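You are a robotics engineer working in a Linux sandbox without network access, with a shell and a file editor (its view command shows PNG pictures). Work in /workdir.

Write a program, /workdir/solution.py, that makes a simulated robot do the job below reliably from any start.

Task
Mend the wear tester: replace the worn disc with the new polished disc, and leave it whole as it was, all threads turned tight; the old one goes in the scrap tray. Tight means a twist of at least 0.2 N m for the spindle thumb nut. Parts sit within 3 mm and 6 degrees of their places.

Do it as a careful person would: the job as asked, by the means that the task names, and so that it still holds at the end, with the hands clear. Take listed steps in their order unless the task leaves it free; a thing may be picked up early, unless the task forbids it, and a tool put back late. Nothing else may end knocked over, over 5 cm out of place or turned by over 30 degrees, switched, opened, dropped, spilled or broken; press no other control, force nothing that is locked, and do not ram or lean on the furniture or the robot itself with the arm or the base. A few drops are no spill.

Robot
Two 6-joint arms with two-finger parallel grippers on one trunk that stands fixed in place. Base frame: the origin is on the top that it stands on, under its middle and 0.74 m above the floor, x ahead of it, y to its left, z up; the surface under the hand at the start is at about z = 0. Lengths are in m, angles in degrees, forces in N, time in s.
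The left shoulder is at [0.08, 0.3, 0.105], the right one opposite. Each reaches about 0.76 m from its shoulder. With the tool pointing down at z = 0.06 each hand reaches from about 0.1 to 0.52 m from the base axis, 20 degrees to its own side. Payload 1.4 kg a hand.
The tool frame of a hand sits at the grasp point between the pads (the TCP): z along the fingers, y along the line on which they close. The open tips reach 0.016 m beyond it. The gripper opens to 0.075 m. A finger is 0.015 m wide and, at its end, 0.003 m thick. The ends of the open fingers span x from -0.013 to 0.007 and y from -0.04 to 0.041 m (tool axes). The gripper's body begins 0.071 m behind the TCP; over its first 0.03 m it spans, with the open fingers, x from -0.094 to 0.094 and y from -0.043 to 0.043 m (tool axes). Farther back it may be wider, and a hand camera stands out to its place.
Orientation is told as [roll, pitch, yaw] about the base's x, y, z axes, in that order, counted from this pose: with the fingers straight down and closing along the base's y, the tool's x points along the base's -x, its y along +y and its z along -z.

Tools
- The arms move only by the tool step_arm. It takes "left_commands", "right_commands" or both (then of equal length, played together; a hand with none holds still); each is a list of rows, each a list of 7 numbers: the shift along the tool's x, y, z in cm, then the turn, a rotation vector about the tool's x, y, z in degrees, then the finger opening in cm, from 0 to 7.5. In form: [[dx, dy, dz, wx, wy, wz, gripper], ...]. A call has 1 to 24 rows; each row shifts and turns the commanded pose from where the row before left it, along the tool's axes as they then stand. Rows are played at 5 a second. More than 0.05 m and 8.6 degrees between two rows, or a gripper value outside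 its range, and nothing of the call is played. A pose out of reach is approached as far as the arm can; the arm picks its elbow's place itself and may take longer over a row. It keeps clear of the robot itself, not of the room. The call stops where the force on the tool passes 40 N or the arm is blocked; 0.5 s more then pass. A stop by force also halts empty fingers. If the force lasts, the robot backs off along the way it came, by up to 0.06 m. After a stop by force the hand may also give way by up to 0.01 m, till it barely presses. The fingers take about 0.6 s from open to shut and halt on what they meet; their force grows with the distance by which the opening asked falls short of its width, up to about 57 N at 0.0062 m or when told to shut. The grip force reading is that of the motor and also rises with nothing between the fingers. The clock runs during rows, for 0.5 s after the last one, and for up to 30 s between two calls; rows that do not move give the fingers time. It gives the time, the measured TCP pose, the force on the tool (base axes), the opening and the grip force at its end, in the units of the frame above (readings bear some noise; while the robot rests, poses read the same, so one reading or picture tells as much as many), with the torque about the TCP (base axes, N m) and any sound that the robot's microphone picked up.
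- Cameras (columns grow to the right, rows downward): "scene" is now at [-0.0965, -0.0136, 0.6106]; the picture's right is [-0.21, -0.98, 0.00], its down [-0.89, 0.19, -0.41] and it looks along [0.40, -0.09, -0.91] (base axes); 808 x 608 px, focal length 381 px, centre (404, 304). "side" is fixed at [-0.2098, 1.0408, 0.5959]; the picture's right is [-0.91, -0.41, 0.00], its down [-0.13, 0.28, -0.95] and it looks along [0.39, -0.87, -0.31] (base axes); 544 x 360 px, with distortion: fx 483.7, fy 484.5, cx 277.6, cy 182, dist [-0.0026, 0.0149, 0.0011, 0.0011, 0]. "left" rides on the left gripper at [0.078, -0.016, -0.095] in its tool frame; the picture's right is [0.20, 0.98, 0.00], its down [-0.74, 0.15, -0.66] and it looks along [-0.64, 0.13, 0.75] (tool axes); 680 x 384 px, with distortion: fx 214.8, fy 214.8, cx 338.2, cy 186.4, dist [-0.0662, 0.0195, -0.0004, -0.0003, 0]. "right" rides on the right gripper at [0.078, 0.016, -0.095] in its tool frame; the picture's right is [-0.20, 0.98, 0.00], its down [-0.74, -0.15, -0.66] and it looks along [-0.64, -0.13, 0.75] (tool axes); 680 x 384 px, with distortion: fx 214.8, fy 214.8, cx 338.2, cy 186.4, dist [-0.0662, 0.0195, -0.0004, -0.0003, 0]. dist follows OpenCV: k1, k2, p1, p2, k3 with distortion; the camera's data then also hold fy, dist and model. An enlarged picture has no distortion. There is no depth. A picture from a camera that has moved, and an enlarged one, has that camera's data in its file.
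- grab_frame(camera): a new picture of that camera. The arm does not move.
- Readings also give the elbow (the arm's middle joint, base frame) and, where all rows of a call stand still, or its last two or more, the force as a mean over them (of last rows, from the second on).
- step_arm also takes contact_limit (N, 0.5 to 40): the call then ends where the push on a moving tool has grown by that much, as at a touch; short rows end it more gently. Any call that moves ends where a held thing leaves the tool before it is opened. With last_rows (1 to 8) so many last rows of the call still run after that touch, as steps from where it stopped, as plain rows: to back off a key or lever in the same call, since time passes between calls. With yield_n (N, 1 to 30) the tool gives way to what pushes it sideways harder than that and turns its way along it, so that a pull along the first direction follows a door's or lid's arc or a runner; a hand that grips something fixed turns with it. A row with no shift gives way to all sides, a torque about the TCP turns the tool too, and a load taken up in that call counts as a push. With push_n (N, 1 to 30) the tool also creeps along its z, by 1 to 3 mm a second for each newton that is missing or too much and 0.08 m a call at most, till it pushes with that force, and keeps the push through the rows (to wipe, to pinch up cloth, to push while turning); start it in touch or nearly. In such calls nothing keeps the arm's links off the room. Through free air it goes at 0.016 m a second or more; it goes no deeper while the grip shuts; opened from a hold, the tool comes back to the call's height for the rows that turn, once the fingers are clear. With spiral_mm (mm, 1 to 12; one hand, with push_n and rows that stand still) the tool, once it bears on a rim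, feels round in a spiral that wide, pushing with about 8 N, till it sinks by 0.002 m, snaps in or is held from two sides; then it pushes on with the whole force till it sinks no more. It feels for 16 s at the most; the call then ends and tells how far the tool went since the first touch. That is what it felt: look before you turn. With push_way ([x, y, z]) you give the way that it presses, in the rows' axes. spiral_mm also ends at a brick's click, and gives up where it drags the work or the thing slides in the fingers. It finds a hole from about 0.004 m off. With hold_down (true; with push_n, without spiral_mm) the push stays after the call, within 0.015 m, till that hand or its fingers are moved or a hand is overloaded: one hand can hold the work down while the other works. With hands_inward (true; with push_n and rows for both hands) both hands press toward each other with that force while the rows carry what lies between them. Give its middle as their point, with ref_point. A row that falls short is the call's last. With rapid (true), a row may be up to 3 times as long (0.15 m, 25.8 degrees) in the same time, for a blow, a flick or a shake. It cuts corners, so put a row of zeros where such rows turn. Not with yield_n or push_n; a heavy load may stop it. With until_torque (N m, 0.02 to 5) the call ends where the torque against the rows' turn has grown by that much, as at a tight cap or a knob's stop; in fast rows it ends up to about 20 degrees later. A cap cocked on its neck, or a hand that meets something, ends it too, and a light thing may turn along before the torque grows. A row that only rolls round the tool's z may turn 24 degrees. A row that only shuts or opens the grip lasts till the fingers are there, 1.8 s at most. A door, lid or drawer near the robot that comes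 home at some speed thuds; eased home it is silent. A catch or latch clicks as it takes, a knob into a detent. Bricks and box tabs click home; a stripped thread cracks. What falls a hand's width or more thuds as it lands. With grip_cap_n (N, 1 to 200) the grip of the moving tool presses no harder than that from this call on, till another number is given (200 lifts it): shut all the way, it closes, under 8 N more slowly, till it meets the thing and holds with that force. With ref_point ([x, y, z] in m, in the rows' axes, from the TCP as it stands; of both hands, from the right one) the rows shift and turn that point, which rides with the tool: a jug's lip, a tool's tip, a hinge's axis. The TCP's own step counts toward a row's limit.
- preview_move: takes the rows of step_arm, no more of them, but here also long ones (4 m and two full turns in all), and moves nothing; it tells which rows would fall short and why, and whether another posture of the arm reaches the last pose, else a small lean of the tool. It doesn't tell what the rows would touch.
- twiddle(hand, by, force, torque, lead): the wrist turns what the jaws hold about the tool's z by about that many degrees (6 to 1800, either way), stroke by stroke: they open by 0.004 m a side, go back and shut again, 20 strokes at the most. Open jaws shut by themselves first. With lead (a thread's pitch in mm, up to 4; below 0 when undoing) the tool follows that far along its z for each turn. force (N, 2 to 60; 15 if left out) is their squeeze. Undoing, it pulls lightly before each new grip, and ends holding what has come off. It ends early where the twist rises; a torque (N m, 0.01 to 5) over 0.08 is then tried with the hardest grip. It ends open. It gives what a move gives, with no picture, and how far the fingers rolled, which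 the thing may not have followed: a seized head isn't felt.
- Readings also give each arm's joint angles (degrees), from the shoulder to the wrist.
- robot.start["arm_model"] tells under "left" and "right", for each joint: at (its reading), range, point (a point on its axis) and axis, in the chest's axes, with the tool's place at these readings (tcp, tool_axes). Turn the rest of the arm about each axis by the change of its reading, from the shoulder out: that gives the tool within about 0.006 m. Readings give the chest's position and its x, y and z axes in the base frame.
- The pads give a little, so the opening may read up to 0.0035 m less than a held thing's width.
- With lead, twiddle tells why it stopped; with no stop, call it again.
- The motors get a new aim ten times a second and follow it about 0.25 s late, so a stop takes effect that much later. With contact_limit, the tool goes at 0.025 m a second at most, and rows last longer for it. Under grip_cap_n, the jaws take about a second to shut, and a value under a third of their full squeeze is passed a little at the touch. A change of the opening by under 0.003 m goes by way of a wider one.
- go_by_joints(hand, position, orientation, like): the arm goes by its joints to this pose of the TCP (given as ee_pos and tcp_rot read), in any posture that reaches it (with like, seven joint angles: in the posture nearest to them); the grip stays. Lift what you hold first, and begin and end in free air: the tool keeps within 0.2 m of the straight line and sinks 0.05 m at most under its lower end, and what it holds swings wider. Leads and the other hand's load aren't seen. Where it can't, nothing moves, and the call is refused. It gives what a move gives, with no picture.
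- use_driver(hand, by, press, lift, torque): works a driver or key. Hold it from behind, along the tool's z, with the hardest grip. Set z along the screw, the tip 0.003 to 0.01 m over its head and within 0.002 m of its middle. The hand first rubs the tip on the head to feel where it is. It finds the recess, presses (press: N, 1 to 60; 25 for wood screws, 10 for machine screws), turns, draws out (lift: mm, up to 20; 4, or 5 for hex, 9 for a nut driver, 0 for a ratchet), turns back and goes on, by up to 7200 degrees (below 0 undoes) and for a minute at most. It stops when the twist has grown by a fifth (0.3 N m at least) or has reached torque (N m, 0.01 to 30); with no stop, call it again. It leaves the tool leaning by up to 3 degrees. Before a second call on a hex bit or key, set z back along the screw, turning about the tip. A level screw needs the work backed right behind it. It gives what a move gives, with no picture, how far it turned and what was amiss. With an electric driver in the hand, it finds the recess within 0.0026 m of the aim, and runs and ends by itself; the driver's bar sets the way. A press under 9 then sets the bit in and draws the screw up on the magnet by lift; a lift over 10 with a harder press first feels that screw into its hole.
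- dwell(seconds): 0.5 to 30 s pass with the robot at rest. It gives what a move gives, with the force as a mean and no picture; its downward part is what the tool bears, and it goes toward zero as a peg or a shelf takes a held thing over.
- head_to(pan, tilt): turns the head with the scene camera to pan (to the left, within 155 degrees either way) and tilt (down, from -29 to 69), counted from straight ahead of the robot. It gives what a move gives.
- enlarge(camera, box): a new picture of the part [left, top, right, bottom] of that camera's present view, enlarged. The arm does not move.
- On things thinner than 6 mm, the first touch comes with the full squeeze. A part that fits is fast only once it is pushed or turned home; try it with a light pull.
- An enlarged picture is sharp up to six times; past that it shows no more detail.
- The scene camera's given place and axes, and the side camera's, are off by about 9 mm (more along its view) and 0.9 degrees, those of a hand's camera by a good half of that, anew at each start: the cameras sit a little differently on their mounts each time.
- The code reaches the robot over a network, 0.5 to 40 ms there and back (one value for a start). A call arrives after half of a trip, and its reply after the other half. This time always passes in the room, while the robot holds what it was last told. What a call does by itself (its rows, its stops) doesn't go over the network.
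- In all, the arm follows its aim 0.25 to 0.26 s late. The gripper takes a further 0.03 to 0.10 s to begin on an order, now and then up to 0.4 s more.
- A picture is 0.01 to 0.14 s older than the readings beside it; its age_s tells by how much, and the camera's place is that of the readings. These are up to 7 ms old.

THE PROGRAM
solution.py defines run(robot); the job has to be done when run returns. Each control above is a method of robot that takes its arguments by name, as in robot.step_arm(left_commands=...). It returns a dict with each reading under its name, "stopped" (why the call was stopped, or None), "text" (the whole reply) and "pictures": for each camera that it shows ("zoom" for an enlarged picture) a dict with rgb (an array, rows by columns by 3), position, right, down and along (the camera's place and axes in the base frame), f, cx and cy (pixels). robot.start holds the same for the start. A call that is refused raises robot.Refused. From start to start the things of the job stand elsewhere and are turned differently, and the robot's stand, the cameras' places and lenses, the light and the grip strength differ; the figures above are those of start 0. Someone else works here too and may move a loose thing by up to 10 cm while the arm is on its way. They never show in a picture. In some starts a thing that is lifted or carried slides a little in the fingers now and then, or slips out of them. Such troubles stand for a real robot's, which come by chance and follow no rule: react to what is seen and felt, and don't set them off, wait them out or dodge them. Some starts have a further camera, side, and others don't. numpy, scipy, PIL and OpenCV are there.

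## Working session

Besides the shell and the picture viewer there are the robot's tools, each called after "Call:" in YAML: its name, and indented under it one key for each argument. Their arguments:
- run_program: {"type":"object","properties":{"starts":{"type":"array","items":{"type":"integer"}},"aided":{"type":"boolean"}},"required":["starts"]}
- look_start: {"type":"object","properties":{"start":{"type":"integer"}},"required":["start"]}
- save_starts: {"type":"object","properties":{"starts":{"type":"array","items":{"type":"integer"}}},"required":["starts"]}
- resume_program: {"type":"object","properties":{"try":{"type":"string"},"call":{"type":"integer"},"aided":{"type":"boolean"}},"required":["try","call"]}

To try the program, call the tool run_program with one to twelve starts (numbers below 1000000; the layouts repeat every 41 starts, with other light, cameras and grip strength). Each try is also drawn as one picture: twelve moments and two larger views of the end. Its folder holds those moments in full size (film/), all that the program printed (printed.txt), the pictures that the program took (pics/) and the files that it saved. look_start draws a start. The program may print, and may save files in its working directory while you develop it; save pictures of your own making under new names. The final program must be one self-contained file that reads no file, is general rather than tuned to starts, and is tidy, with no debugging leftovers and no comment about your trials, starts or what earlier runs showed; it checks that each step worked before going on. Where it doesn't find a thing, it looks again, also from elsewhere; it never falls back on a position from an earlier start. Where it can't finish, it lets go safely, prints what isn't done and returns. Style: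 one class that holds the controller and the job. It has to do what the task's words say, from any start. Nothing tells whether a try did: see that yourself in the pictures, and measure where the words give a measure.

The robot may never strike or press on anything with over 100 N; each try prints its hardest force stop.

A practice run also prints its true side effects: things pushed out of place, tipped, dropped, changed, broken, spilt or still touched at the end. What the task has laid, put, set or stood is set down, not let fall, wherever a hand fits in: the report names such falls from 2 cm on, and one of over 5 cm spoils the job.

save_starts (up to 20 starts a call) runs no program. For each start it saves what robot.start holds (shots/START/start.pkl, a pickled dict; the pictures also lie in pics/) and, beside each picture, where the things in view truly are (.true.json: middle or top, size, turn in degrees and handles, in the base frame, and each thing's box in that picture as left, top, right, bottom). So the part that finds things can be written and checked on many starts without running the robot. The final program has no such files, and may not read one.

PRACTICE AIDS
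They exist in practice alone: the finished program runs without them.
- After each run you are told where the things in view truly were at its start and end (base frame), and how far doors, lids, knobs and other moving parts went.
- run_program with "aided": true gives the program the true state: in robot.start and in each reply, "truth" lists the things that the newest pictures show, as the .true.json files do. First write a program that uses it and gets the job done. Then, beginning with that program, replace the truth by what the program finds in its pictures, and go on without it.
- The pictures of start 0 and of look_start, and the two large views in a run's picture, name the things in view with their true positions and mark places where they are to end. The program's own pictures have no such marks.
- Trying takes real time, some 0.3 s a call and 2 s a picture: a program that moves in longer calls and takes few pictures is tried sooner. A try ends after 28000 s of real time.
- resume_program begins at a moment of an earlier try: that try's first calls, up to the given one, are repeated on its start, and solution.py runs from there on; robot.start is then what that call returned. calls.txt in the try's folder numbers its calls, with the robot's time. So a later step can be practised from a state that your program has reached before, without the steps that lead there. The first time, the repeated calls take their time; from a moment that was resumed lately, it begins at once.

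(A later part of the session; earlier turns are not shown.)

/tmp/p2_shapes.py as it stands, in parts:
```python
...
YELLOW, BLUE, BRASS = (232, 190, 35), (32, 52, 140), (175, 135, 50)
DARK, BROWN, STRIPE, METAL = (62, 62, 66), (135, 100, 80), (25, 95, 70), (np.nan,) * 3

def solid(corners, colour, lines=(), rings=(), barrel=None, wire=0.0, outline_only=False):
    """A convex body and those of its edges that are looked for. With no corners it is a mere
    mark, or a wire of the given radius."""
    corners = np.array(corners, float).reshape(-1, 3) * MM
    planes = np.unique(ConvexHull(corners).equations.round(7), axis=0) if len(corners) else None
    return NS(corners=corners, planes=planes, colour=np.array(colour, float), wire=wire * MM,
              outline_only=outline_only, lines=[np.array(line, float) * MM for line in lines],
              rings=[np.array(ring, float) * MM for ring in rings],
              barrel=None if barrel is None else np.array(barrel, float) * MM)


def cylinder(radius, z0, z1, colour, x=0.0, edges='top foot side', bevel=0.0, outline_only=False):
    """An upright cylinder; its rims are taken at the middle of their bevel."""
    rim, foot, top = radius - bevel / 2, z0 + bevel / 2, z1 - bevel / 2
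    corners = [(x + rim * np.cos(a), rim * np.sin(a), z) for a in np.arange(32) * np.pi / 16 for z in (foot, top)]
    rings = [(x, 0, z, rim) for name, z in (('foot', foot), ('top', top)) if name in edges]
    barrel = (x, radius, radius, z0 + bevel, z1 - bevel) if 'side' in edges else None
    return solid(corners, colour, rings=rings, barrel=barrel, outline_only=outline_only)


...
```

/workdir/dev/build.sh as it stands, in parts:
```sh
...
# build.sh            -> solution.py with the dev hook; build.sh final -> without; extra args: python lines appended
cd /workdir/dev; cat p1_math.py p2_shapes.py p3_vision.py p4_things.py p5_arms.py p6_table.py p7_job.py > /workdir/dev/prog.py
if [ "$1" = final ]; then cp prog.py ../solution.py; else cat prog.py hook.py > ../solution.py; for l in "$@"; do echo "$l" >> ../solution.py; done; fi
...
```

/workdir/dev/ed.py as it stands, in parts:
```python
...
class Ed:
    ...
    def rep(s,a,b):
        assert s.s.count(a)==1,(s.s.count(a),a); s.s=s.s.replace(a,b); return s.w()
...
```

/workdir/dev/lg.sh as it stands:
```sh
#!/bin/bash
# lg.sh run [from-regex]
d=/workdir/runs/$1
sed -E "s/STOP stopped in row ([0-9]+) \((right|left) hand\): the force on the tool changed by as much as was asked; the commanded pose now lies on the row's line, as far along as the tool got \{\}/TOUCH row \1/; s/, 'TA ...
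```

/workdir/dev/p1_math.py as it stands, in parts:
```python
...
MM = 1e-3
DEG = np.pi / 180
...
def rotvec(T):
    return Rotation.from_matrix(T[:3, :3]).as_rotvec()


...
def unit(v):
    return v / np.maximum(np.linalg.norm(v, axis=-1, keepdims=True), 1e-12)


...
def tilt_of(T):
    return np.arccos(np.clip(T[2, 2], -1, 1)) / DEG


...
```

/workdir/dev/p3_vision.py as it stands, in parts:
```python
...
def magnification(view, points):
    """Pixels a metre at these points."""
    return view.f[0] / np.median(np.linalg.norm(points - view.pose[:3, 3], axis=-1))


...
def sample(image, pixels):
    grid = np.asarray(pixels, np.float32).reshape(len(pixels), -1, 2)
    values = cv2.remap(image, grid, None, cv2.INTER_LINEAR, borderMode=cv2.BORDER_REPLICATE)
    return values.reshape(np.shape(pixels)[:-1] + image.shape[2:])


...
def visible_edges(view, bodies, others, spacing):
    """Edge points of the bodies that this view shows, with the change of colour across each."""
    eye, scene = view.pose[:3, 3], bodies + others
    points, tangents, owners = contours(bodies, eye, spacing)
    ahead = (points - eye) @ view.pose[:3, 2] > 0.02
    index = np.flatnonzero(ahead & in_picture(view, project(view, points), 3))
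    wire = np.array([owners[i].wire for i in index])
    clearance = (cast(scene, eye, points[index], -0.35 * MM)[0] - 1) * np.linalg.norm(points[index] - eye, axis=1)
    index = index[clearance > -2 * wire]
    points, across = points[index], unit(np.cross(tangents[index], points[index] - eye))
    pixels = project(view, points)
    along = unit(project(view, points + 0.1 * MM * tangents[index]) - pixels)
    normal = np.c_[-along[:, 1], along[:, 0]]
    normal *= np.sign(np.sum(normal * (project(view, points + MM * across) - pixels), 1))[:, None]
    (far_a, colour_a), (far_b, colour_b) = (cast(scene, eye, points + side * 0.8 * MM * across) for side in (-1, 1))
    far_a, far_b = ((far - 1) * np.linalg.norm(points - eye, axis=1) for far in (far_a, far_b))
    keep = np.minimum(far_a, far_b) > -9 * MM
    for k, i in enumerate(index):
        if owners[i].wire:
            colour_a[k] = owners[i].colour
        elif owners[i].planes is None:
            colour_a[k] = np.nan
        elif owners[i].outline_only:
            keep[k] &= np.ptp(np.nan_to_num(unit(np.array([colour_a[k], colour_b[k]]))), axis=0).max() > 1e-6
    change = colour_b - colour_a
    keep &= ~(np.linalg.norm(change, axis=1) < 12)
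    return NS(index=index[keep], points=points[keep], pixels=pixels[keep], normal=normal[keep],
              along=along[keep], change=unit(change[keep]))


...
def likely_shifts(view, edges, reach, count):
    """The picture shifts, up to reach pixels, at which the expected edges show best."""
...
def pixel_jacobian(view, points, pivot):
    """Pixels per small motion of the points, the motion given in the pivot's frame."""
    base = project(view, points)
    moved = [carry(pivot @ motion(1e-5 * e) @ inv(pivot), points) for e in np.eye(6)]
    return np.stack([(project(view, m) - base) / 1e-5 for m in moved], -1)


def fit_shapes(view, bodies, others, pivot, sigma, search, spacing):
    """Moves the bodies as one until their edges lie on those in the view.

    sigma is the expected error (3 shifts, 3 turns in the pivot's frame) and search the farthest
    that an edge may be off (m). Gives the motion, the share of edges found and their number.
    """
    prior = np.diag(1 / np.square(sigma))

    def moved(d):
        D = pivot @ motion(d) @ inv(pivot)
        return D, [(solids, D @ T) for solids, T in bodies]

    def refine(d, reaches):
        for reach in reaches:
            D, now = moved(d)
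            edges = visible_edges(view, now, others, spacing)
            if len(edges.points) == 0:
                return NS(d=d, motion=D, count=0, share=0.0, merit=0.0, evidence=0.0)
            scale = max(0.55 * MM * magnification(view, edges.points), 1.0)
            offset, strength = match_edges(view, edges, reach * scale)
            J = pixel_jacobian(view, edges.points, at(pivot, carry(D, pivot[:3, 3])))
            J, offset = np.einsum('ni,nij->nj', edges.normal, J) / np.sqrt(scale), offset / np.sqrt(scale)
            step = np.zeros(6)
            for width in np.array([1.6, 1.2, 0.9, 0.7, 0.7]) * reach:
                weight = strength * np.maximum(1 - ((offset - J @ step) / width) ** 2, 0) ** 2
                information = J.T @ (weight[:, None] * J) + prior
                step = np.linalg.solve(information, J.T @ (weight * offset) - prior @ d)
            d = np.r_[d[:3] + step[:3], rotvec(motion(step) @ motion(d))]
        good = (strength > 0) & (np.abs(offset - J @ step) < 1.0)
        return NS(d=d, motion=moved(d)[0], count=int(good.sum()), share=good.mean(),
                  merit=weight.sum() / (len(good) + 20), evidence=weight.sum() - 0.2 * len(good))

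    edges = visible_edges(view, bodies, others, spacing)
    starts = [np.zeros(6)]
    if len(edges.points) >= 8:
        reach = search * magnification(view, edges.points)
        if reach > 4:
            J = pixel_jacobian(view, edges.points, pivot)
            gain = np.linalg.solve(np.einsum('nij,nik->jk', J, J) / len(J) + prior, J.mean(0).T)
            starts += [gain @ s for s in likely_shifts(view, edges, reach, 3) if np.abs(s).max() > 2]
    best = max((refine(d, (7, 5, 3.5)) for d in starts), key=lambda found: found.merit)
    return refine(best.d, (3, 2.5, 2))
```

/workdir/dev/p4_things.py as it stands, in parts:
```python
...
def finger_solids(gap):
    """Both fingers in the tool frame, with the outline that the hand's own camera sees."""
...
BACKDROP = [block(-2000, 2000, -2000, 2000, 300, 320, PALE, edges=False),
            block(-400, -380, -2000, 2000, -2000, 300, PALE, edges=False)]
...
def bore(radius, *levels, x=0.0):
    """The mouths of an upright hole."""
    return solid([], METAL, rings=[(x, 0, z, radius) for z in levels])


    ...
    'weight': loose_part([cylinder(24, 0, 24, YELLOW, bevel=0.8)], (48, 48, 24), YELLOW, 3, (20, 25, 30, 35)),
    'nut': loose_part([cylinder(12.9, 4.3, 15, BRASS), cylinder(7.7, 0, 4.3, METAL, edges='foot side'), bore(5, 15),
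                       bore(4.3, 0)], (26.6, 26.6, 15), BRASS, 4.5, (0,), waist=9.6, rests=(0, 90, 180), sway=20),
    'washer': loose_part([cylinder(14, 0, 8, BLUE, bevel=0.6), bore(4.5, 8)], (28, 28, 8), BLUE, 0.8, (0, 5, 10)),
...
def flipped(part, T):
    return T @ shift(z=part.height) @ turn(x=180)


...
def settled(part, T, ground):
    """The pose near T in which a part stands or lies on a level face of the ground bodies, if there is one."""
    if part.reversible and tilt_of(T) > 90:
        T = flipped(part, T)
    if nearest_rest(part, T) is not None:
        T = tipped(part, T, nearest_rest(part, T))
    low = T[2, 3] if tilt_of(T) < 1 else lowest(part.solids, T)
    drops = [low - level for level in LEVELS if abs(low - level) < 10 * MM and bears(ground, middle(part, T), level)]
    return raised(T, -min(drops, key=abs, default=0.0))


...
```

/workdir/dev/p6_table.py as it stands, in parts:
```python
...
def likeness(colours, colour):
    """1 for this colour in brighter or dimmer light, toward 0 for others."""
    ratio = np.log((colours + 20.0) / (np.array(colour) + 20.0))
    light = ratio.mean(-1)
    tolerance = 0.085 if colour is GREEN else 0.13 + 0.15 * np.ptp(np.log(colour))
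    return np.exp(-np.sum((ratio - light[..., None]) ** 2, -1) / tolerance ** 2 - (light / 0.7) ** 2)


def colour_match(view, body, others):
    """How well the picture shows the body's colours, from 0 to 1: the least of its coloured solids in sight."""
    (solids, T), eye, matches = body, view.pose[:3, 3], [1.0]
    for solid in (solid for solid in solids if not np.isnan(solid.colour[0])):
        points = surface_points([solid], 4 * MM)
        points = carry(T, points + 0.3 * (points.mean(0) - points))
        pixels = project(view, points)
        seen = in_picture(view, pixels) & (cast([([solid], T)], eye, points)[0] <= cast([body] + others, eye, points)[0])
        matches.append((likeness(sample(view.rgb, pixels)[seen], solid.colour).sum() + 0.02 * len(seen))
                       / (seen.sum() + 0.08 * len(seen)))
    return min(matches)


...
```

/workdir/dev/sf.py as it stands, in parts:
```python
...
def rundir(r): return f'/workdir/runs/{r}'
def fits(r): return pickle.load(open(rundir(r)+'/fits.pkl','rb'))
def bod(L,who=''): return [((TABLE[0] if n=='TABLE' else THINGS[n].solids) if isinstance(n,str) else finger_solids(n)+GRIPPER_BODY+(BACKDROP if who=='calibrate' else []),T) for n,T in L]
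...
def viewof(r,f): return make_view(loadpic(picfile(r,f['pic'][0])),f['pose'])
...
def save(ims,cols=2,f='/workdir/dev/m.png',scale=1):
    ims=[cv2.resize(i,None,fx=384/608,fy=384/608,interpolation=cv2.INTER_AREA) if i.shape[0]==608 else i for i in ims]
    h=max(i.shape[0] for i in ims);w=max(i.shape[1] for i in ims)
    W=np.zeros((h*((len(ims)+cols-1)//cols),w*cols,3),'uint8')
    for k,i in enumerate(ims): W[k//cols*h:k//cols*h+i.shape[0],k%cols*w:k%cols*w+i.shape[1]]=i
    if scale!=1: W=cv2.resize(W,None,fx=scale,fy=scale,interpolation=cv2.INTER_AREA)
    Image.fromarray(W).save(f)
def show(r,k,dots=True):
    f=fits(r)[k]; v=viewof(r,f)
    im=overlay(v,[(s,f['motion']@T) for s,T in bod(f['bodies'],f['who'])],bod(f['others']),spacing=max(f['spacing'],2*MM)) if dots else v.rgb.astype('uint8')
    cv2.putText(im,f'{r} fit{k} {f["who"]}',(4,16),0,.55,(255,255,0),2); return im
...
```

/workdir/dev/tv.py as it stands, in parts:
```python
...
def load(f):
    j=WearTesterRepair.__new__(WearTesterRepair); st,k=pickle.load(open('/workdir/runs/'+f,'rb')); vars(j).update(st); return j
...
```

```bash
cd /workdir/dev; W=300 ./lg.sh 025_start107 'weight -> pin' | grep -v 'fingers [0-9]\|identify' | sed -n '44,200p' | grep 'STOP\|travel' | cut -c1-260 | head -30; grep -n "step_arm" ../runs/025_start107/calls.txt | sed -n '1,2p'; sed -n '425,430p' ../runs/025_start107/calls.txt | cut -c1-300; python3 - <<'E'
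import sys; sys.path.insert(0,'/workdir/dev')
from sf import *
os.path.exists('m.png') and os.remove('m.png')
save([show('025_start107',k) for k in (175,178,179)],3,scale=.75)
st,k=pickle.load(open('/workdir/runs/025_start107/state_420.pkl','rb'))
h=st['right']
for xy,(o,s) in h.errors.items(): print(np.round(xy,3),np.round(o*1e3,1),np.round(rotvec(s)/DEG,1))
print(h.arm.limits,h.arm.roll)
E
```

```text
  #438 travel right [ 48 327 248 -21   0   0] cpu 0.0
  #443 step_arm {} STOP None {'right hand out of reach, approached as far as the arm can': 'row 11 (row 11: joint 4 at its end (1 is at the shoulder); short by 0.007 m and 4.0 degrees)'} F[1.1, 1.0, 1.8] M[-0.03, -0.04, 0.0] gap 0.0745
  #446 travel right [ 48 327 248 -21   0   0] cpu 0.0
  #451 step_arm {} STOP None {'right hand out of reach, approached as far as the arm can': 'row 10 (row 10: joint 4 at its end (1 is at the shoulder); short by 0.013 m and 7.0 degrees)'} F[0.5, 1.2, 2.1] M[-0.05, 0.01, 0.01] gap 0.0745
  #454 travel right [ 48 327 248 -21   0   0] cpu 0.0
  #459 step_arm {} STOP None {'right hand out of reach, approached as far as the arm can': 'row 12 (row 12: joint 4 at its end (1 is at the shoulder); short by 0.013 m and 7.0 degrees)'} F[0.2, 0.7, 1.6] M[-0.05, -0.03, 0.02] gap 0.0745
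  #462 travel right [ 48 327 248 -21   0   0] cpu 0.0
  #467 step_arm {} STOP None {'right hand out of reach, approached as far as the arm can': 'row 10 (row 10: joint 4 at its end (1 is at the shoulder); short by 0.007 m and 4.0 degrees)'} F[-2.8, -2.0, -4.2] M[0.06, -0.05, 0.06] gap 0.0745
  #468 step_arm {} STOP None {'right hand out of reach, approached as far as the arm can': 'row 8 (row 8: joint 4 at its end (1 is at the shoulder); short by 0.004 m and 3.0 degrees)'} F[0.8, 1.0, -0.1] M[-0.02, 0.0, 0.06] gap 0.0745
  #471 step_arm {} STOP None {'right hand out of reach, approached as far as the arm can': 'row 8 (row 8: joint 4 at its end (1 is at the shoulder); short by 0.006 m and 4.0 degrees)'} F[-3.7, 0.3, -1.7] M[0.01, -0.05, 0.06] gap 0.0745
  #473 step_arm {} STOP None {'right hand out of reach, approached as far as the arm can': 'row 1 (row 1: joint 4 at its end (1 is at the shoulder); short by 0.007 m and 0.0 degrees)'} F[-0.4, 0.0, 0.0] M[0.04, -0.02, 0.02] gap 0.0745
  #474 step_arm {} STOP None {'right hand out of reach, approached as far as the arm can': 'row 1 (row 1: joint 4 at its end (1 is at the shoulder); short by 0.022 m and 0.0 degrees)'} F[0.4, 1.1, -0.2] M[-0.01, -0.02, -0.01] gap 0.0745
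  #476 step_arm {} STOP None {'right hand out of reach, approached as far as the arm can': 'row 1 (row 1: joint 4 at its end (1 is at the shoulder); short by 0.007 m and 0.0 degrees)'} F[-1.0, 0.4, -1.7] M[0.02, -0.02, 0.03] gap 0.0745
  #477 step_arm {} STOP None {'right hand out of reach, approached as far as the arm can': 'row 1 (row 1: joint 4 at its end (1 is at the shoulder); short by 0.024 m and 0.0 degrees)'} F[0.0, 0.4, -1.4] M[0.01, -0.05, 0.01] gap 0.0745
  #479 step_arm {} STOP None {'right hand out of reach, approached as far as the arm can': 'row 1 (row 1: joint 4 at its end (1 is at the shoulder); short by 0.006 m and 0.0 degrees)'} F[0.1, -0.1, -0.1] M[0.0, 0.0, -0.02] gap 0.0745
  #480 step_arm {} STOP None {'right hand out of reach, approached as far as the arm can': 'row 1 (row 1: joint 4 at its end (1 is at the shoulder); short by 0.021 m and 0.0 degrees)'} F[-0.2, 0.1, -0.6] M[0.0, 0.0, 0.01] gap 0.0745
  #482 step_arm {} STOP None {'right hand out of reach, approached as far as the arm can': 'row 1 (row 1: joint 4 at its end (1 is at the shoulder); short by 0.007 m and 0.0 degrees)'} F[-1.9, 0.0, -1.7] M[-0.01, -0.04, 0.02] gap 0.0745
  #483 step_arm {} STOP None {'right hand out of reach, approached as far as the arm can': 'row 1 (row 1: joint 4 at its end (1 is at the shoulder); short by 0.02 m and 0.0 degrees)'} F[1.5, -0.3, 1.0] M[0.01, 0.03, 0.01] gap 0.0745
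  #485 step_arm {} STOP None {'right hand out of reach, approached as far as the arm can': 'row 1 (row 1: joint 4 at its end (1 is at the shoulder); short by 0.005 m and 0.0 degrees)'} F[-3.2, 1.1, -4.4] M[-0.01, -0.07, 0.0] gap 0.0745
  #486 step_arm {} STOP None {'right hand out of reach, approached as far as the arm can': 'row 1 (row 1: joint 4 at its end (1 is at the shoulder); short by 0.02 m and 0.0 degrees)'} F[0.4, 0.3, 0.4] M[-0.01, 0.02, 0.0] gap 0.0745
  #488 step_arm {} STOP None {'right hand out of reach, approached as far as the arm can': 'row 1 (row 1: joint 4 at its end (1 is at the shoulder); short by 0.006 m and 0.0 degrees)'} F[0.5, 0.3, -0.3] M[-0.01, 0.02, 0.0] gap 0.0745
  #489 step_arm {} STOP None {'right hand out of reach, approached as far as the arm can': 'row 1 (row 1: joint 4 at its end (1 is at the shoulder); short by 0.019 m and 0.0 degrees)'} F[-3.0, 0.9, -3.3] M[0.0, 0.03, 0.0] gap 0.0745
8:8 8.7 s step_arm
10:10 12.6 s step_arm
425 645.6 s grab_frame
426 645.8 s enlarge
427 656.8 s step_arm
428 657.9 s step_arm
429 658.6 s step_arm
430 661.8 s step_arm
[ 0.379 -0.245] [ 7.5 -0.9 -0.4] [1.1 1.7 2.5]
[ 0.147 -0.115] [ 7.1  0.7 -2.4] [0.4 2.2 2.5]
[ 0.134 -0.566] [10.   1.9 -2.7] [-0.1  0.3  2.5]
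[ 0.28  -0.063] [ 6.3  1.5 -1.4] [0.2 1.3 2.5]
[ 0.284 -0.316] [29.7 85.   0.6] [   2.4   -3.9 -177.4]
[[-88. 118.]
 [  2. 175.]
 [-88.  88.]] 118.0
```

View /workdir/dev/m.png

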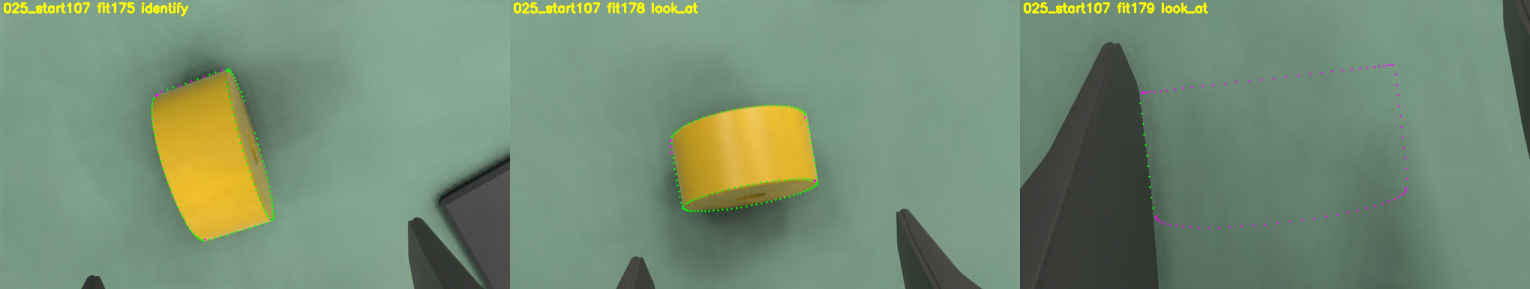

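```bash
cd /workdir/dev; cat > e_7.py <<'E'
from ed import Ed
v=Ed('p3_vision.py')
v.rep('''def fit_shapes(view, bodies, others, pivot, sigma, search, spacing):
    """Moves the bodies as one until their edges lie on those in the view.

    sigma is the expected error (3 shifts, 3 turns in the pivot's frame) and search the farthest
    that an edge may be off (m). Gives the motion, the share of edges found and their number.
    """''','''def fit_shapes(view, bodies, others, pivot, sigma, search, spacing, restarts=0):
    """Moves the bodies as one until their edges lie on those in the view.

    sigma is the expected error (3 shifts, 3 turns in the pivot's frame) and search the farthest
    that an edge may be off (m). A poor fit is tried again from as many scattered poses as restarts.
    Gives the motion, the share of edges found and their number.
    """''')
v.rep('''    edges = visible_edges(view, bodies, others, spacing)
    starts = [np.zeros(6)]
    if len(edges.points) >= 8:
        reach = search * magnification(view, edges.points)
        if reach > 4:
            J = pixel_jacobian(view, edges.points, pivot)
            gain = np.linalg.solve(np.einsum('nij,nik->jk', J, J) / len(J) + prior, J.mean(0).T)
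            starts += [gain @ s for s in likely_shifts(view, edges, reach, 3) if np.abs(s).max() > 2]
    best = max((refine(d, (7, 5, 3.5)) for d in starts), key=lambda found: found.merit)
    return refine(best.d, (3, 2.5, 2))

''','''    def attempt(d):
        edges, starts = visible_edges(view, moved(d)[1], others, spacing), [d]
        reach = search * magnification(view, edges.points) if len(edges.points) >= 8 else 0
        if reach > 4:
            J = pixel_jacobian(view, edges.points, pivot)
            gain = np.linalg.solve(np.einsum('nij,nik->jk', J, J) / len(J) + prior, J.mean(0).T)
            starts += [d + gain @ s for s in likely_shifts(view, edges, reach, 3) if np.abs(s).max() > 2]
        best = max((refine(start, (7, 5, 3.5)) for start in starts), key=lambda found: found.merit)
        return refine(best.d, (3, 2.5, 2))

    best = attempt(np.zeros(6))
    for d in np.random.default_rng(0).normal(0, 1.5, (restarts, 6)) * sigma:
        if best.share < 0.7:
            best = max(best, attempt(d), key=lambda found: found.evidence)
    return best
''')
v.rep("good = (strength > 0) & (np.abs(offset - J @ step) < 1.0)","good = (strength > 0) & (np.abs(offset - J @ step) < np.maximum(edges.rough / (0.55 * MM) * np.sqrt(scale), 1))")
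v.rep('''              along=along[keep], change=unit(change[keep]))''','''              along=along[keep], change=unit(change[keep]), rough=np.array([owners[i].rough for i in index[keep]]))''')
s=Ed('p2_shapes.py')
s.rep('''def solid(corners, colour, lines=(), rings=(), barrel=None, wire=0.0, outline_only=False):
    """A convex body and those of its edges that are looked for. With no corners it is a mere
    mark, or a wire of the given radius."""''','''def solid(corners, colour, lines=(), rings=(), barrel=None, wire=0.0, outline_only=False, rough=0.0):
    """A convex body and those of its edges that are looked for; they may be rough by so much. With no corners
    it is a mere mark, or a wire of the given radius."""''')
s.rep("wire=wire * MM,\n","wire=wire * MM, rough=rough * MM,\n")
s.rep("bevel=0.0, outline_only=False):\n    \"\"\"An upright cylinder","bevel=0.0, rough=0.0):\n    \"\"\"An upright cylinder")
s.rep("barrel=barrel, outline_only=outline_only)","barrel=barrel, rough=rough)")
t=Ed('p4_things.py')
t.rep('''    if part.reversible and tilt_of(T) > 90:
        T = flipped(part, T)
    if nearest_rest''','''    if nearest_rest''')
t.rep("cylinder(12.9, 4.3, 15, BRASS), cylinder(7.7, 0, 4.3, METAL, edges='foot side'), bore(5, 15),\n                       bore(4.3, 0)]","cylinder(12.9, 4.3, 15, BRASS, rough=0.6), cylinder(7.7, 0, 4.3, METAL, edges='foot side'),\n                       bore(5, 15), bore(4.3, 0)]")
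m=Ed('p6_table.py')
m.rep('''        matches.append((likeness(sample(view.rgb, pixels)[seen], solid.colour).sum() + 0.02 * len(seen))
                       / (seen.sum() + 0.08 * len(seen)))''','''        matches.append((likeness(sample(view.rgb, pixels)[seen], solid.colour).sum() + 0.01 * len(seen))
                       / (seen.sum() + 0.1 * len(seen)))''')
E
python3 e_7.py; grep -n "outline_only" p*.py | grep -v prog; ./build.sh; cat > t24.py <<'E'
from sf import *
import time
def re(r,k,n=12):
    f=fits(r)[k]; v=viewof(r,f); t=time.time()
    g=fit_shapes(v,bod(f['bodies'],f['who']) if f['who']!='calibrate' else [(finger_solids(f['bodies'][0][0])+BACKDROP,f['bodies'][0][1])],bod(f['others']),f['pivot'],np.array(f['sigma']),f['search'],f['spacing'],n)
    print(r,k,f['who'],f['search'],'was %.2f now %.2f n %d ev %.0f'%(f['share'],g.share,g.count,g.evidence),np.round(g.d[:3]*1e3,1),np.round(g.d[3:]/DEG,1),'%.1fs'%(time.time()-t))
if __name__=='__main__':
  for r,ks in (('025_start102',(13,60,61,63,64,65)),('025_start111',(58,68,82,86)),('025_start110',(73,153)),('025_start105',(117,)),('025_start107',(179,))):
    for k in ks: re(r,k)
E
python3 t24.py
```

```text
p2_shapes.py:9:def solid(corners, colour, lines=(), rings=(), barrel=None, wire=0.0, outline_only=False, rough=0.0):
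p2_shapes.py:15:              outline_only=outline_only, lines=[np.array(line, float) * MM for line in lines],
p2_shapes.py:42:    return solid(lines, colour, lines if edges else (), outline_only=bevel > 0)
p2_shapes.py:49:    return solid(lines, colour, lines + [[(*a, z0), (*a, z1)] for a in rim[1:]], outline_only=True)
p3_vision.py:128:        elif owners[i].outline_only:
025_start102 13 calibrate 0.012 was 0.54 now 0.86 n 151 ev 81 [ 9.7 -0.6 -7.8] [-0.2  0.5 -0.2] 0.2s
025_start102 60 look_at 0.006 was 0.37 now 0.50 n 264 ev 48 [-19.   -4.3   2.4] [-0.7  2.7 -0.7] 5.3s
025_start102 61 look_at 0.006 was 0.28 now 0.43 n 299 ev 55 [-7.6 -1.4 -7.7] [-1.7 -0.1 -1. ] 6.5s
025_start102 63 look_at 0.006 was 0.47 now 0.88 n 476 ev 202 [ 2.2 11.1 -2. ] [ 0.4 -0.1 -0. ] 1.0s
025_start102 64 look_at 0.006 was 0.20 now 0.47 n 306 ev 62 [-1.2 13.7 -5.2] [ 4.8  2.1 -1.9] 6.9s
025_start102 65 look_at 0.006 was 0.37 now 0.70 n 384 ev 165 [-20.1   4.    0.9] [ 0.7  1.3 -0.4] 1.6s
025_start111 58 look_at 0.028 was 0.45 now 0.89 n 506 ev 238 [30.5 12.6  1.1] [-0.1 -0.2  0. ] 4.2s
025_start111 68 look_at 0.028 was 0.43 now 0.90 n 543 ev 248 [35.5  3.9  1.1] [-0.3  0.2 -5.4] 2.5s
025_start111 82 look_at 0.028 was 0.28 now 0.90 n 543 ev 250 [34.8  3.7  1.2] [-0.4  0.2 -5.4] 2.6s
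025_start111 86 look_at 0.028 was 0.39 now 0.89 n 543 ev 250 [34.4  3.7  1.1] [-0.3  0.2 -5.5] 2.6s
025_start110 73 look_at 0.028 was 0.45 now 0.83 n 479 ev 135 [-19.  -15.   -4.1] [-0.1  0.7 -0.7] 1.5s
025_start110 153 look_at 0.028 was 0.46 now 0.46 n 266 ev 30 [ 2.  -1.3  0.2] [0.1 0.4 0.1] 4.8s
025_start105 117 look_at 0.028 was 0.44 now 0.44 n 273 ev 14 [ 2.  -2.  -0.3] [ 1.   0.1 -0.2] 4.6s
025_start107 179 look_at 0.006 was 0.13 now 0.13 n 20 ev -19 [-1.1 -1.2  0.1] [-0.3  0.2 -3.7] 2.0s
```

```bash
cd /workdir/dev; cat > t25.py <<'E'
from sf import *
import collections
D=collections.defaultdict(list)
for r in sorted(os.listdir('/workdir/runs')):
    if not r.startswith(tuple(sys.argv[1:])) or r in('025_start102','025_start111') or not os.path.exists(rundir(r)+'/fits.pkl'): continue
    for k,f in enumerate(fits(r)):
        if f['who'] in('look_at','look_at_load','track'):
            n=[b[0] for b in f['bodies'] if b[0]!='TABLE']
            D[f['who'],f['pic'][2],n[0],len(n),f['search']].append((round(f['share'],2),f['count'],r[9:],k))
for k in sorted(D):
    v=sorted(D[k]); print(k,len(v),'med %.2f mincount %d'%(v[len(v)//2][0],min(x[1] for x in v)),[x for x in v[:4] if x[0]<.66])
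E
python3 t25.py 025
```

```text
('look_at', 'left', 'tester', 2, 0.006) 10 med 0.89 mincount 379 []
('look_at', 'left', 'tester', 2, 0.028) 10 med 0.91 mincount 444 []
('look_at', 'left', 'tester', 2, 0.03) 10 med 0.94 mincount 514 []
('look_at', 'left', 'tray', 1, 0.006) 10 med 0.87 mincount 188 []
('look_at', 'left', 'tray', 1, 0.028) 17 med 0.89 mincount 135 [(np.float64(0.61), 136, '108', 49)]
('look_at', 'left', 'tray', 2, 0.006) 10 med 0.73 mincount 247 [(np.float64(0.64), 285, '107', 52), (np.float64(0.64), 291, '104', 60)]
('look_at', 'right', 'bridge', 1, 0.006) 12 med 0.89 mincount 43 [(np.float64(0.58), 43, '105', 879)]
('look_at', 'right', 'bridge', 1, 0.028) 20 med 0.84 mincount 54 []
('look_at', 'right', 'bridge', 2, 0.006) 10 med 0.89 mincount 112 [(np.float64(0.57), 112, '101', 115)]
('look_at', 'right', 'bridge', 2, 0.012) 10 med 0.81 mincount 122 []
('look_at', 'right', 'bridge', 2, 0.028) 10 med 0.86 mincount 130 []
('look_at', 'right', 'nut', 1, 0.006) 10 med 0.67 mincount 78 [(np.float64(0.55), 78, '108', 83), (np.float64(0.64), 92, '107', 83), (np.float64(0.65), 92, '103', 88), (np.float64(0.65), 92, '104', 91)]
('look_at', 'right', 'nut', 1, 0.012) 10 med 0.72 mincount 89 [(np.float64(0.63), 89, '100', 45), (np.float64(0.65), 92, '110', 52)]
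('look_at', 'right', 'nut', 1, 0.028) 10 med 0.78 mincount 105 []
('look_at', 'right', 'stand', 2, 0.006) 10 med 0.91 mincount 413 []
('look_at', 'right', 'stand', 2, 0.028) 11 med 0.91 mincount 271 [(np.float64(0.45), 271, '110', 73)]
('look_at', 'right', 'tester', 1, 0.006) 10 med 0.90 mincount 306 []
('look_at', 'right', 'tester', 1, 0.028) 30 med 0.87 mincount 310 []
('look_at', 'right', 'tester', 2, 0.006) 20 med 0.87 mincount 395 []
('look_at', 'right', 'tester', 2, 0.028) 20 med 0.85 mincount 402 []
('look_at', 'right', 'tester', 3, 0.006) 108 med 0.86 mincount 366 []
('look_at', 'right', 'tester', 3, 0.028) 34 med 0.85 mincount 428 []
('look_at', 'right', 'tester', 4, 0.006) 271 med 0.86 mincount 202 [(np.float64(0.56), 309, '110', 50), (np.float64(0.63), 405, '103', 42), (np.float64(0.64), 422, '105', 39)]
('look_at', 'right', 'tester', 4, 0.028) 51 med 0.83 mincount 41 [(np.float64(0.44), 271, '105', 117), (np.float64(0.46), 266, '110', 153), (np.float64(0.5), 281, '108', 115), (np.float64(0.53), 342, '101', 122)]
('look_at', 'right', 'tester', 5, 0.028) 8 med 0.77 mincount 428 [(np.float64(0.65), 428, '108', 118)]
('look_at', 'right', 'tester', 6, 0.006) 27 med 0.79 mincount 313 []
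('look_at', 'right', 'tester', 6, 0.028) 32 med 0.71 mincount 286 [(np.float64(0.53), 314, '103', 189), (np.float64(0.54), 310, '108', 157), (np.float64(0.55), 323, '104', 165)]
('look_at', 'right', 'tester', 7, 0.006) 17 med 0.73 mincount 363 [(np.float64(0.6), 363, '108', 155), (np.float64(0.6), 431, '103', 187), (np.float64(0.61), 416, '104', 163)]
('look_at', 'right', 'tester', 7, 0.028) 10 med 0.82 mincount 457 []
('look_at', 'right', 'tester', 7, 0.03) 10 med 0.90 mincount 220 [(np.float64(0.21), 220, '109', 21)]
('look_at', 'right', 'tester', 7, 0.06) 1 med 0.28 mincount 277 [(np.float64(0.28), 277, '109', 22)]
('look_at', 'right', 'tester', 7, 0.1) 1 med 0.87 mincount 829 []
('look_at', 'right', 'tray', 1, 0.028) 3 med 0.84 mincount 266 []
('look_at', 'right', 'washer', 1, 0.006) 10 med 0.79 mincount 90 [(np.float64(0.63), 90, '105', 74)]
('look_at', 'right', 'washer', 1, 0.012) 10 med 0.80 mincount 94 []
('look_at', 'right', 'washer', 1, 0.028) 10 med 0.85 mincount 112 []
('look_at', 'right', 'weight', 1, 0.006) 9 med 0.83 mincount 20 [(np.float64(0.13), 20, '107', 179)]
('look_at', 'right', 'weight', 1, 0.012) 10 med 0.87 mincount 179 []
('look_at', 'right', 'weight', 1, 0.028) 10 med 0.91 mincount 6 [(np.float64(0.03), 6, '103', 154)]
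('look_at_load', 'left', 'worn disc', 1, 0.005) 20 med 0.67 mincount 132 [(np.float64(0.56), 132, '103', 53), (np.float64(0.58), 137, '105', 50), (np.float64(0.61), 142, '108', 50), (np.float64(0.62), 143, '100', 56)]
('look_at_load', 'right', 'bridge', 1, 0.005) 41 med 0.88 mincount 0 [(0.0, 0, '105', 860)]
('look_at_load', 'right', 'new disc', 1, 0.005) 20 med 0.70 mincount 133 [(np.float64(0.59), 133, '108', 62), (np.float64(0.59), 136, '104', 70), (np.float64(0.63), 145, '106', 66), (np.float64(0.64), 147, '101', 69)]
('look_at_load', 'right', 'nut', 1, 0.005) 34 med 0.60 mincount 57 [(np.float64(0.48), 57, '105', 40), (np.float64(0.5), 61, '108', 38), (np.float64(0.51), 62, '108', 84), (np.float64(0.54), 68, '104', 46)]
('look_at_load', 'right', 'washer', 1, 0.005) 30 med 0.79 mincount 83 []
('look_at_load', 'right', 'weight', 1, 0.005) 25 med 0.88 mincount 143 []
```

```bash
cd /workdir; ls dev runs 2>/dev/null; wc -l dev/p*.py dev/hook.py; cat dev/build.sh
```

```text
dev:
G.pkl
GF.pkl
GF2.pkl
all0.png
all1.png
ba.py
ba0.py
bak
bak22
build.sh
chk.py
e1.py
e2.py
e3.py
e_3.py
e_4.py
e_5.py
e_6.py
e_7.py
e_big.py
e_big2.py
ed.py
fing0.py
fing1.py
geo.py
hook.py
kin.py
layouts.json
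lg.sh
load.py
m.png
mk.sh
mo.py
mosaic.py
p1_math.py
p2_shapes.py
p3_vision.py
p4_things.py
p5_arms.py
p6_table.py
p7_job.py
prog.py
refit.py
sf.py
t1.py
t10.py
t11.py
t12.py
t13.py
t14.py
t2.py
t20.py
t21.py
t22.py
t23.py
t24.py
t25.py
t3.py
t4.py
t5.py
t6.py
t7.py
t8.py
t9.py
tplan.py
tu.py
tv.py
tw.py
tx.py
vis0.py
x_nut.py
x_nut2.py
x_prev.py
x_sp.py

runs:
003_start0
004_start3
005_start9
006_start8
007_start24
007_start36
007_start9
008_start9
009_start9
010_start9
011_start9
012_start9
013_start9
014_start9
015_start9
016_start9
017_start9
018_start9
019_start9
020_start1
020_start10
020_start23
020_start6
021_start1
021_start11
021_start12
021_start13
021_start15
021_start2
021_start23
021_start39
021_start4
021_start5
021_start6
021_start7
022_start1
022_start12
022_start15
022_start16
022_start17
022_start18
022_start19
022_start23
022_start3
022_start7
022_start8
023_start12
024_start1
024_start12
024_start15
024_start16
024_start18
024_start19
024_start23
024_start3
024_start7
024_start8
025_start100
025_start101
025_start102
025_start103
025_start104
025_start105
025_start106
025_start107
025_start108
025_start109
025_start110
025_start111
    98 dev/p1_math.py
    81 dev/p2_shapes.py
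   228 dev/p3_vision.py
   215 dev/p4_things.py
    61 dev/p5_arms.py
   150 dev/p6_table.py
  1007 dev/p7_job.py
  1840 dev/prog.py
   146 dev/hook.py
  3826 total
#!/bin/bash
# build.sh            -> solution.py with the dev hook; build.sh final -> without; extra args: python lines appended
cd /workdir/dev; cat p1_math.py p2_shapes.py p3_vision.py p4_things.py p5_arms.py p6_table.py p7_job.py > /workdir/dev/prog.py
if [ "$1" = final ]; then cp prog.py ../solution.py; else cat prog.py hook.py > ../solution.py; for l in "$@"; do echo "$l" >> ../solution.py; done; fi
python3 -m py_compile ../solution.py
```

```bash
cd /workdir/dev; cat p1_math.py p2_shapes.py
```

```text
from contextlib import contextmanager
from functools import lru_cache
from itertools import islice, product
from types import SimpleNamespace as NS

import cv2
import numpy as np
from scipy.ndimage import distance_transform_edt, gaussian_filter1d, maximum_filter
from scipy.spatial import ConvexHull
from scipy.spatial.transform import Rotation

MM = 1e-3
DEG = np.pi / 180
UP = np.array([0.0, 0.0, 1.0])
FINGERS_DOWN = np.diag([-1.0, 1.0, -1.0, 1.0])


# ---------------------------------------------------------------- poses (4 x 4 matrices)

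def shift(x=0.0, y=0.0, z=0.0):
    T = np.eye(4)
    T[:3, 3] = x, y, z
    return T


def turn(x=0.0, y=0.0, z=0.0):
    """Pose from a rotation vector in degrees."""
    return motion([0, 0, 0, x * DEG, y * DEG, z * DEG])


def motion(d):
    """Pose from a shift (m) and a rotation vector (rad)."""
    T = shift(*d[:3])
    T[:3, :3] = cv2.Rodrigues(np.array(d[3:], float))[0]
    return T


def rotvec(T):
    return Rotation.from_matrix(T[:3, :3]).as_rotvec()


def inv(T):
    out = np.eye(4)
    out[:3, :3] = T[:3, :3].T
    out[:3, 3] = -T[:3, :3].T @ T[:3, 3]
    return out


def carry(T, points):
    return np.asarray(points) @ T[:3, :3].T + T[:3, 3]


def at(T, position):
    """The orientation of T at another position."""
    out = T.copy()
    out[:3, 3] = position
    return out


def raised(T, height):
    return shift(z=height) @ T


def unit(v):
    return v / np.maximum(np.linalg.norm(v, axis=-1, keepdims=True), 1e-12)


def wrap(angle, period=360.0):
    return (angle + period / 2) % period - period / 2


def yaw_of(T):
    return np.arctan2(T[1, 0], T[0, 0]) / DEG


def tilt_of(T):
    return np.arccos(np.clip(T[2, 2], -1, 1)) / DEG


def upright(T, height):
    """T stood upright at this height."""
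    return shift(T[0, 3], T[1, 3], height) @ turn(z=yaw_of(T))


def difference(A, B):
    """The shift and rotation vector, in base axes, that lead from B to A."""
    return np.r_[A[:3, 3] - B[:3, 3], rotvec(A @ inv(B))]


def nudged(T, d):
    return at(motion(d) @ T, T[:3, 3] + d[:3])


def blend(A, B, s):
    """The pose a share s of the way from A to B."""
    T = A @ motion(np.r_[0, 0, 0, s * rotvec(inv(A) @ B)])
    return at(T, A[:3, 3] + s * (B[:3, 3] - A[:3, 3]))


# ---------------------------------------------------------------- shapes (given in mm)

GREEN, WHITE, RED, PALE = (135, 170, 145), (230, 226, 216), (200, 38, 46), (160, 170, 160)
YELLOW, BLUE, BRASS = (232, 190, 35), (32, 52, 140), (175, 135, 50)
DARK, BROWN, STRIPE, METAL = (62, 62, 66), (135, 100, 80), (25, 95, 70), (np.nan,) * 3


def solid(corners, colour, lines=(), rings=(), barrel=None, wire=0.0, outline_only=False, rough=0.0):
    """A convex body and those of its edges that are looked for; they may be rough by so much. With no corners
    it is a mere mark, or a wire of the given radius."""
    corners = np.array(corners, float).reshape(-1, 3) * MM
    planes = np.unique(ConvexHull(corners).equations.round(7), axis=0) if len(corners) else None
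    return NS(corners=corners, planes=planes, colour=np.array(colour, float), wire=wire * MM, rough=rough * MM,
              outline_only=outline_only, lines=[np.array(line, float) * MM for line in lines],
              rings=[np.array(ring, float) * MM for ring in rings],
              barrel=None if barrel is None else np.array(barrel, float) * MM)


def cylinder(radius, z0, z1, colour, x=0.0, edges='top foot side', bevel=0.0, rough=0.0):
    """An upright cylinder; its rims are taken at the middle of their bevel."""
    rim, foot, top = radius - bevel / 2, z0 + bevel / 2, z1 - bevel / 2
    corners = [(x + rim * np.cos(a), rim * np.sin(a), z) for a in np.arange(32) * np.pi / 16 for z in (foot, top)]
    rings = [(x, 0, z, rim) for name, z in (('foot', foot), ('top', top)) if name in edges]
    barrel = (x, radius, radius, z0 + bevel, z1 - bevel) if 'side' in edges else None
    return solid(corners, colour, rings=rings, barrel=barrel, rough=rough)


def cone(r0, z0, r1, z1, colour):
    """An upright cone from radius r0 at z0 to a blunt tip of radius r1 at z1."""
    corners = [(r * np.cos(a), r * np.sin(a), z) for a in np.arange(16) * np.pi / 8 for r, z in ((r0, z0), (r1, z1))]
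    return solid(corners, colour, rings=[(0, 0, z1, r1)], barrel=(0, r0, r1, z0, z1))


def block(x0, x1, y0, y1, z0, z1, colour, corner=0.0, bevel=0.0, edges=True):
    """An upright box whose upright edges are cut by corner and whose level ones by bevel."""
    levels = [(z0, bevel), (z0 + bevel, 0), (z1 - bevel, 0), (z1, bevel)] if bevel else [(z0, 0), (z1, 0)]
    lines = []
    for z, inset in levels:
        lines += [[(x0 + corner, y, z), (x1 - corner, y, z)] for y in (y0 + inset, y1 - inset)]
        lines += [[(x, y0 + corner, z), (x, y1 - corner, z)] for x in (x0 + inset, x1 - inset)]
    return solid(lines, colour, lines if edges else (), outline_only=bevel > 0)


def hexagon(across, z0, z1, colour):
    """An upright six-sided prism with two flats facing along y."""
    rim = [(across / 3 ** 0.5 * np.cos(a), across / 3 ** 0.5 * np.sin(a)) for a in np.arange(7) * np.pi / 3]
    lines = [[(*a, z), (*b, z)] for a, b in zip(rim, rim[1:]) for z in (z0, z1)]
    return solid(lines, colour, lines + [[(*a, z0), (*a, z1)] for a in rim[1:]], outline_only=True)


def corners_of(bodies):
    return np.vstack([carry(T, solid.corners) for solids, T in bodies for solid in solids])


def surface_points(solids, spacing):
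    """Points spread over the faces of the solids."""
    clouds = []
    for corners in (s.corners for s in solids if len(s.corners)):
        for a, b, c in corners[ConvexHull(corners).simplices]:
            n = int(max(np.linalg.norm(b - a), np.linalg.norm(c - a), np.linalg.norm(c - b)) / spacing) + 1
            u, v = np.triu_indices(n + 1)
            clouds.append(a + np.outer(u / n, b - a) + np.outer(1 - v / n, c - a))
    points = np.vstack(clouds)
    return points[np.unique((points / spacing).round(), axis=0, return_index=True)[1]]


def distance_to_bodies(points, bodies):
    """Each point's distance to the nearest solid (a lower bound, negative inside)."""
    nearest = np.full(len(points), np.inf)
    for solids, T in bodies:
        local = carry(inv(T), points)
        for solid in solids:
            if solid.planes is not None:
                nearest = np.minimum(nearest, (solid.planes[:, :3] @ local.T + solid.planes[:, 3:]).max(0))
    return nearest


def distance_to_segment(points, a, b):
    s = np.clip((points - a) @ (b - a) / max((b - a) @ (b - a), 1e-9), 0, 1)
    return np.linalg.norm(points - a - np.outer(s, b - a), axis=1)
```

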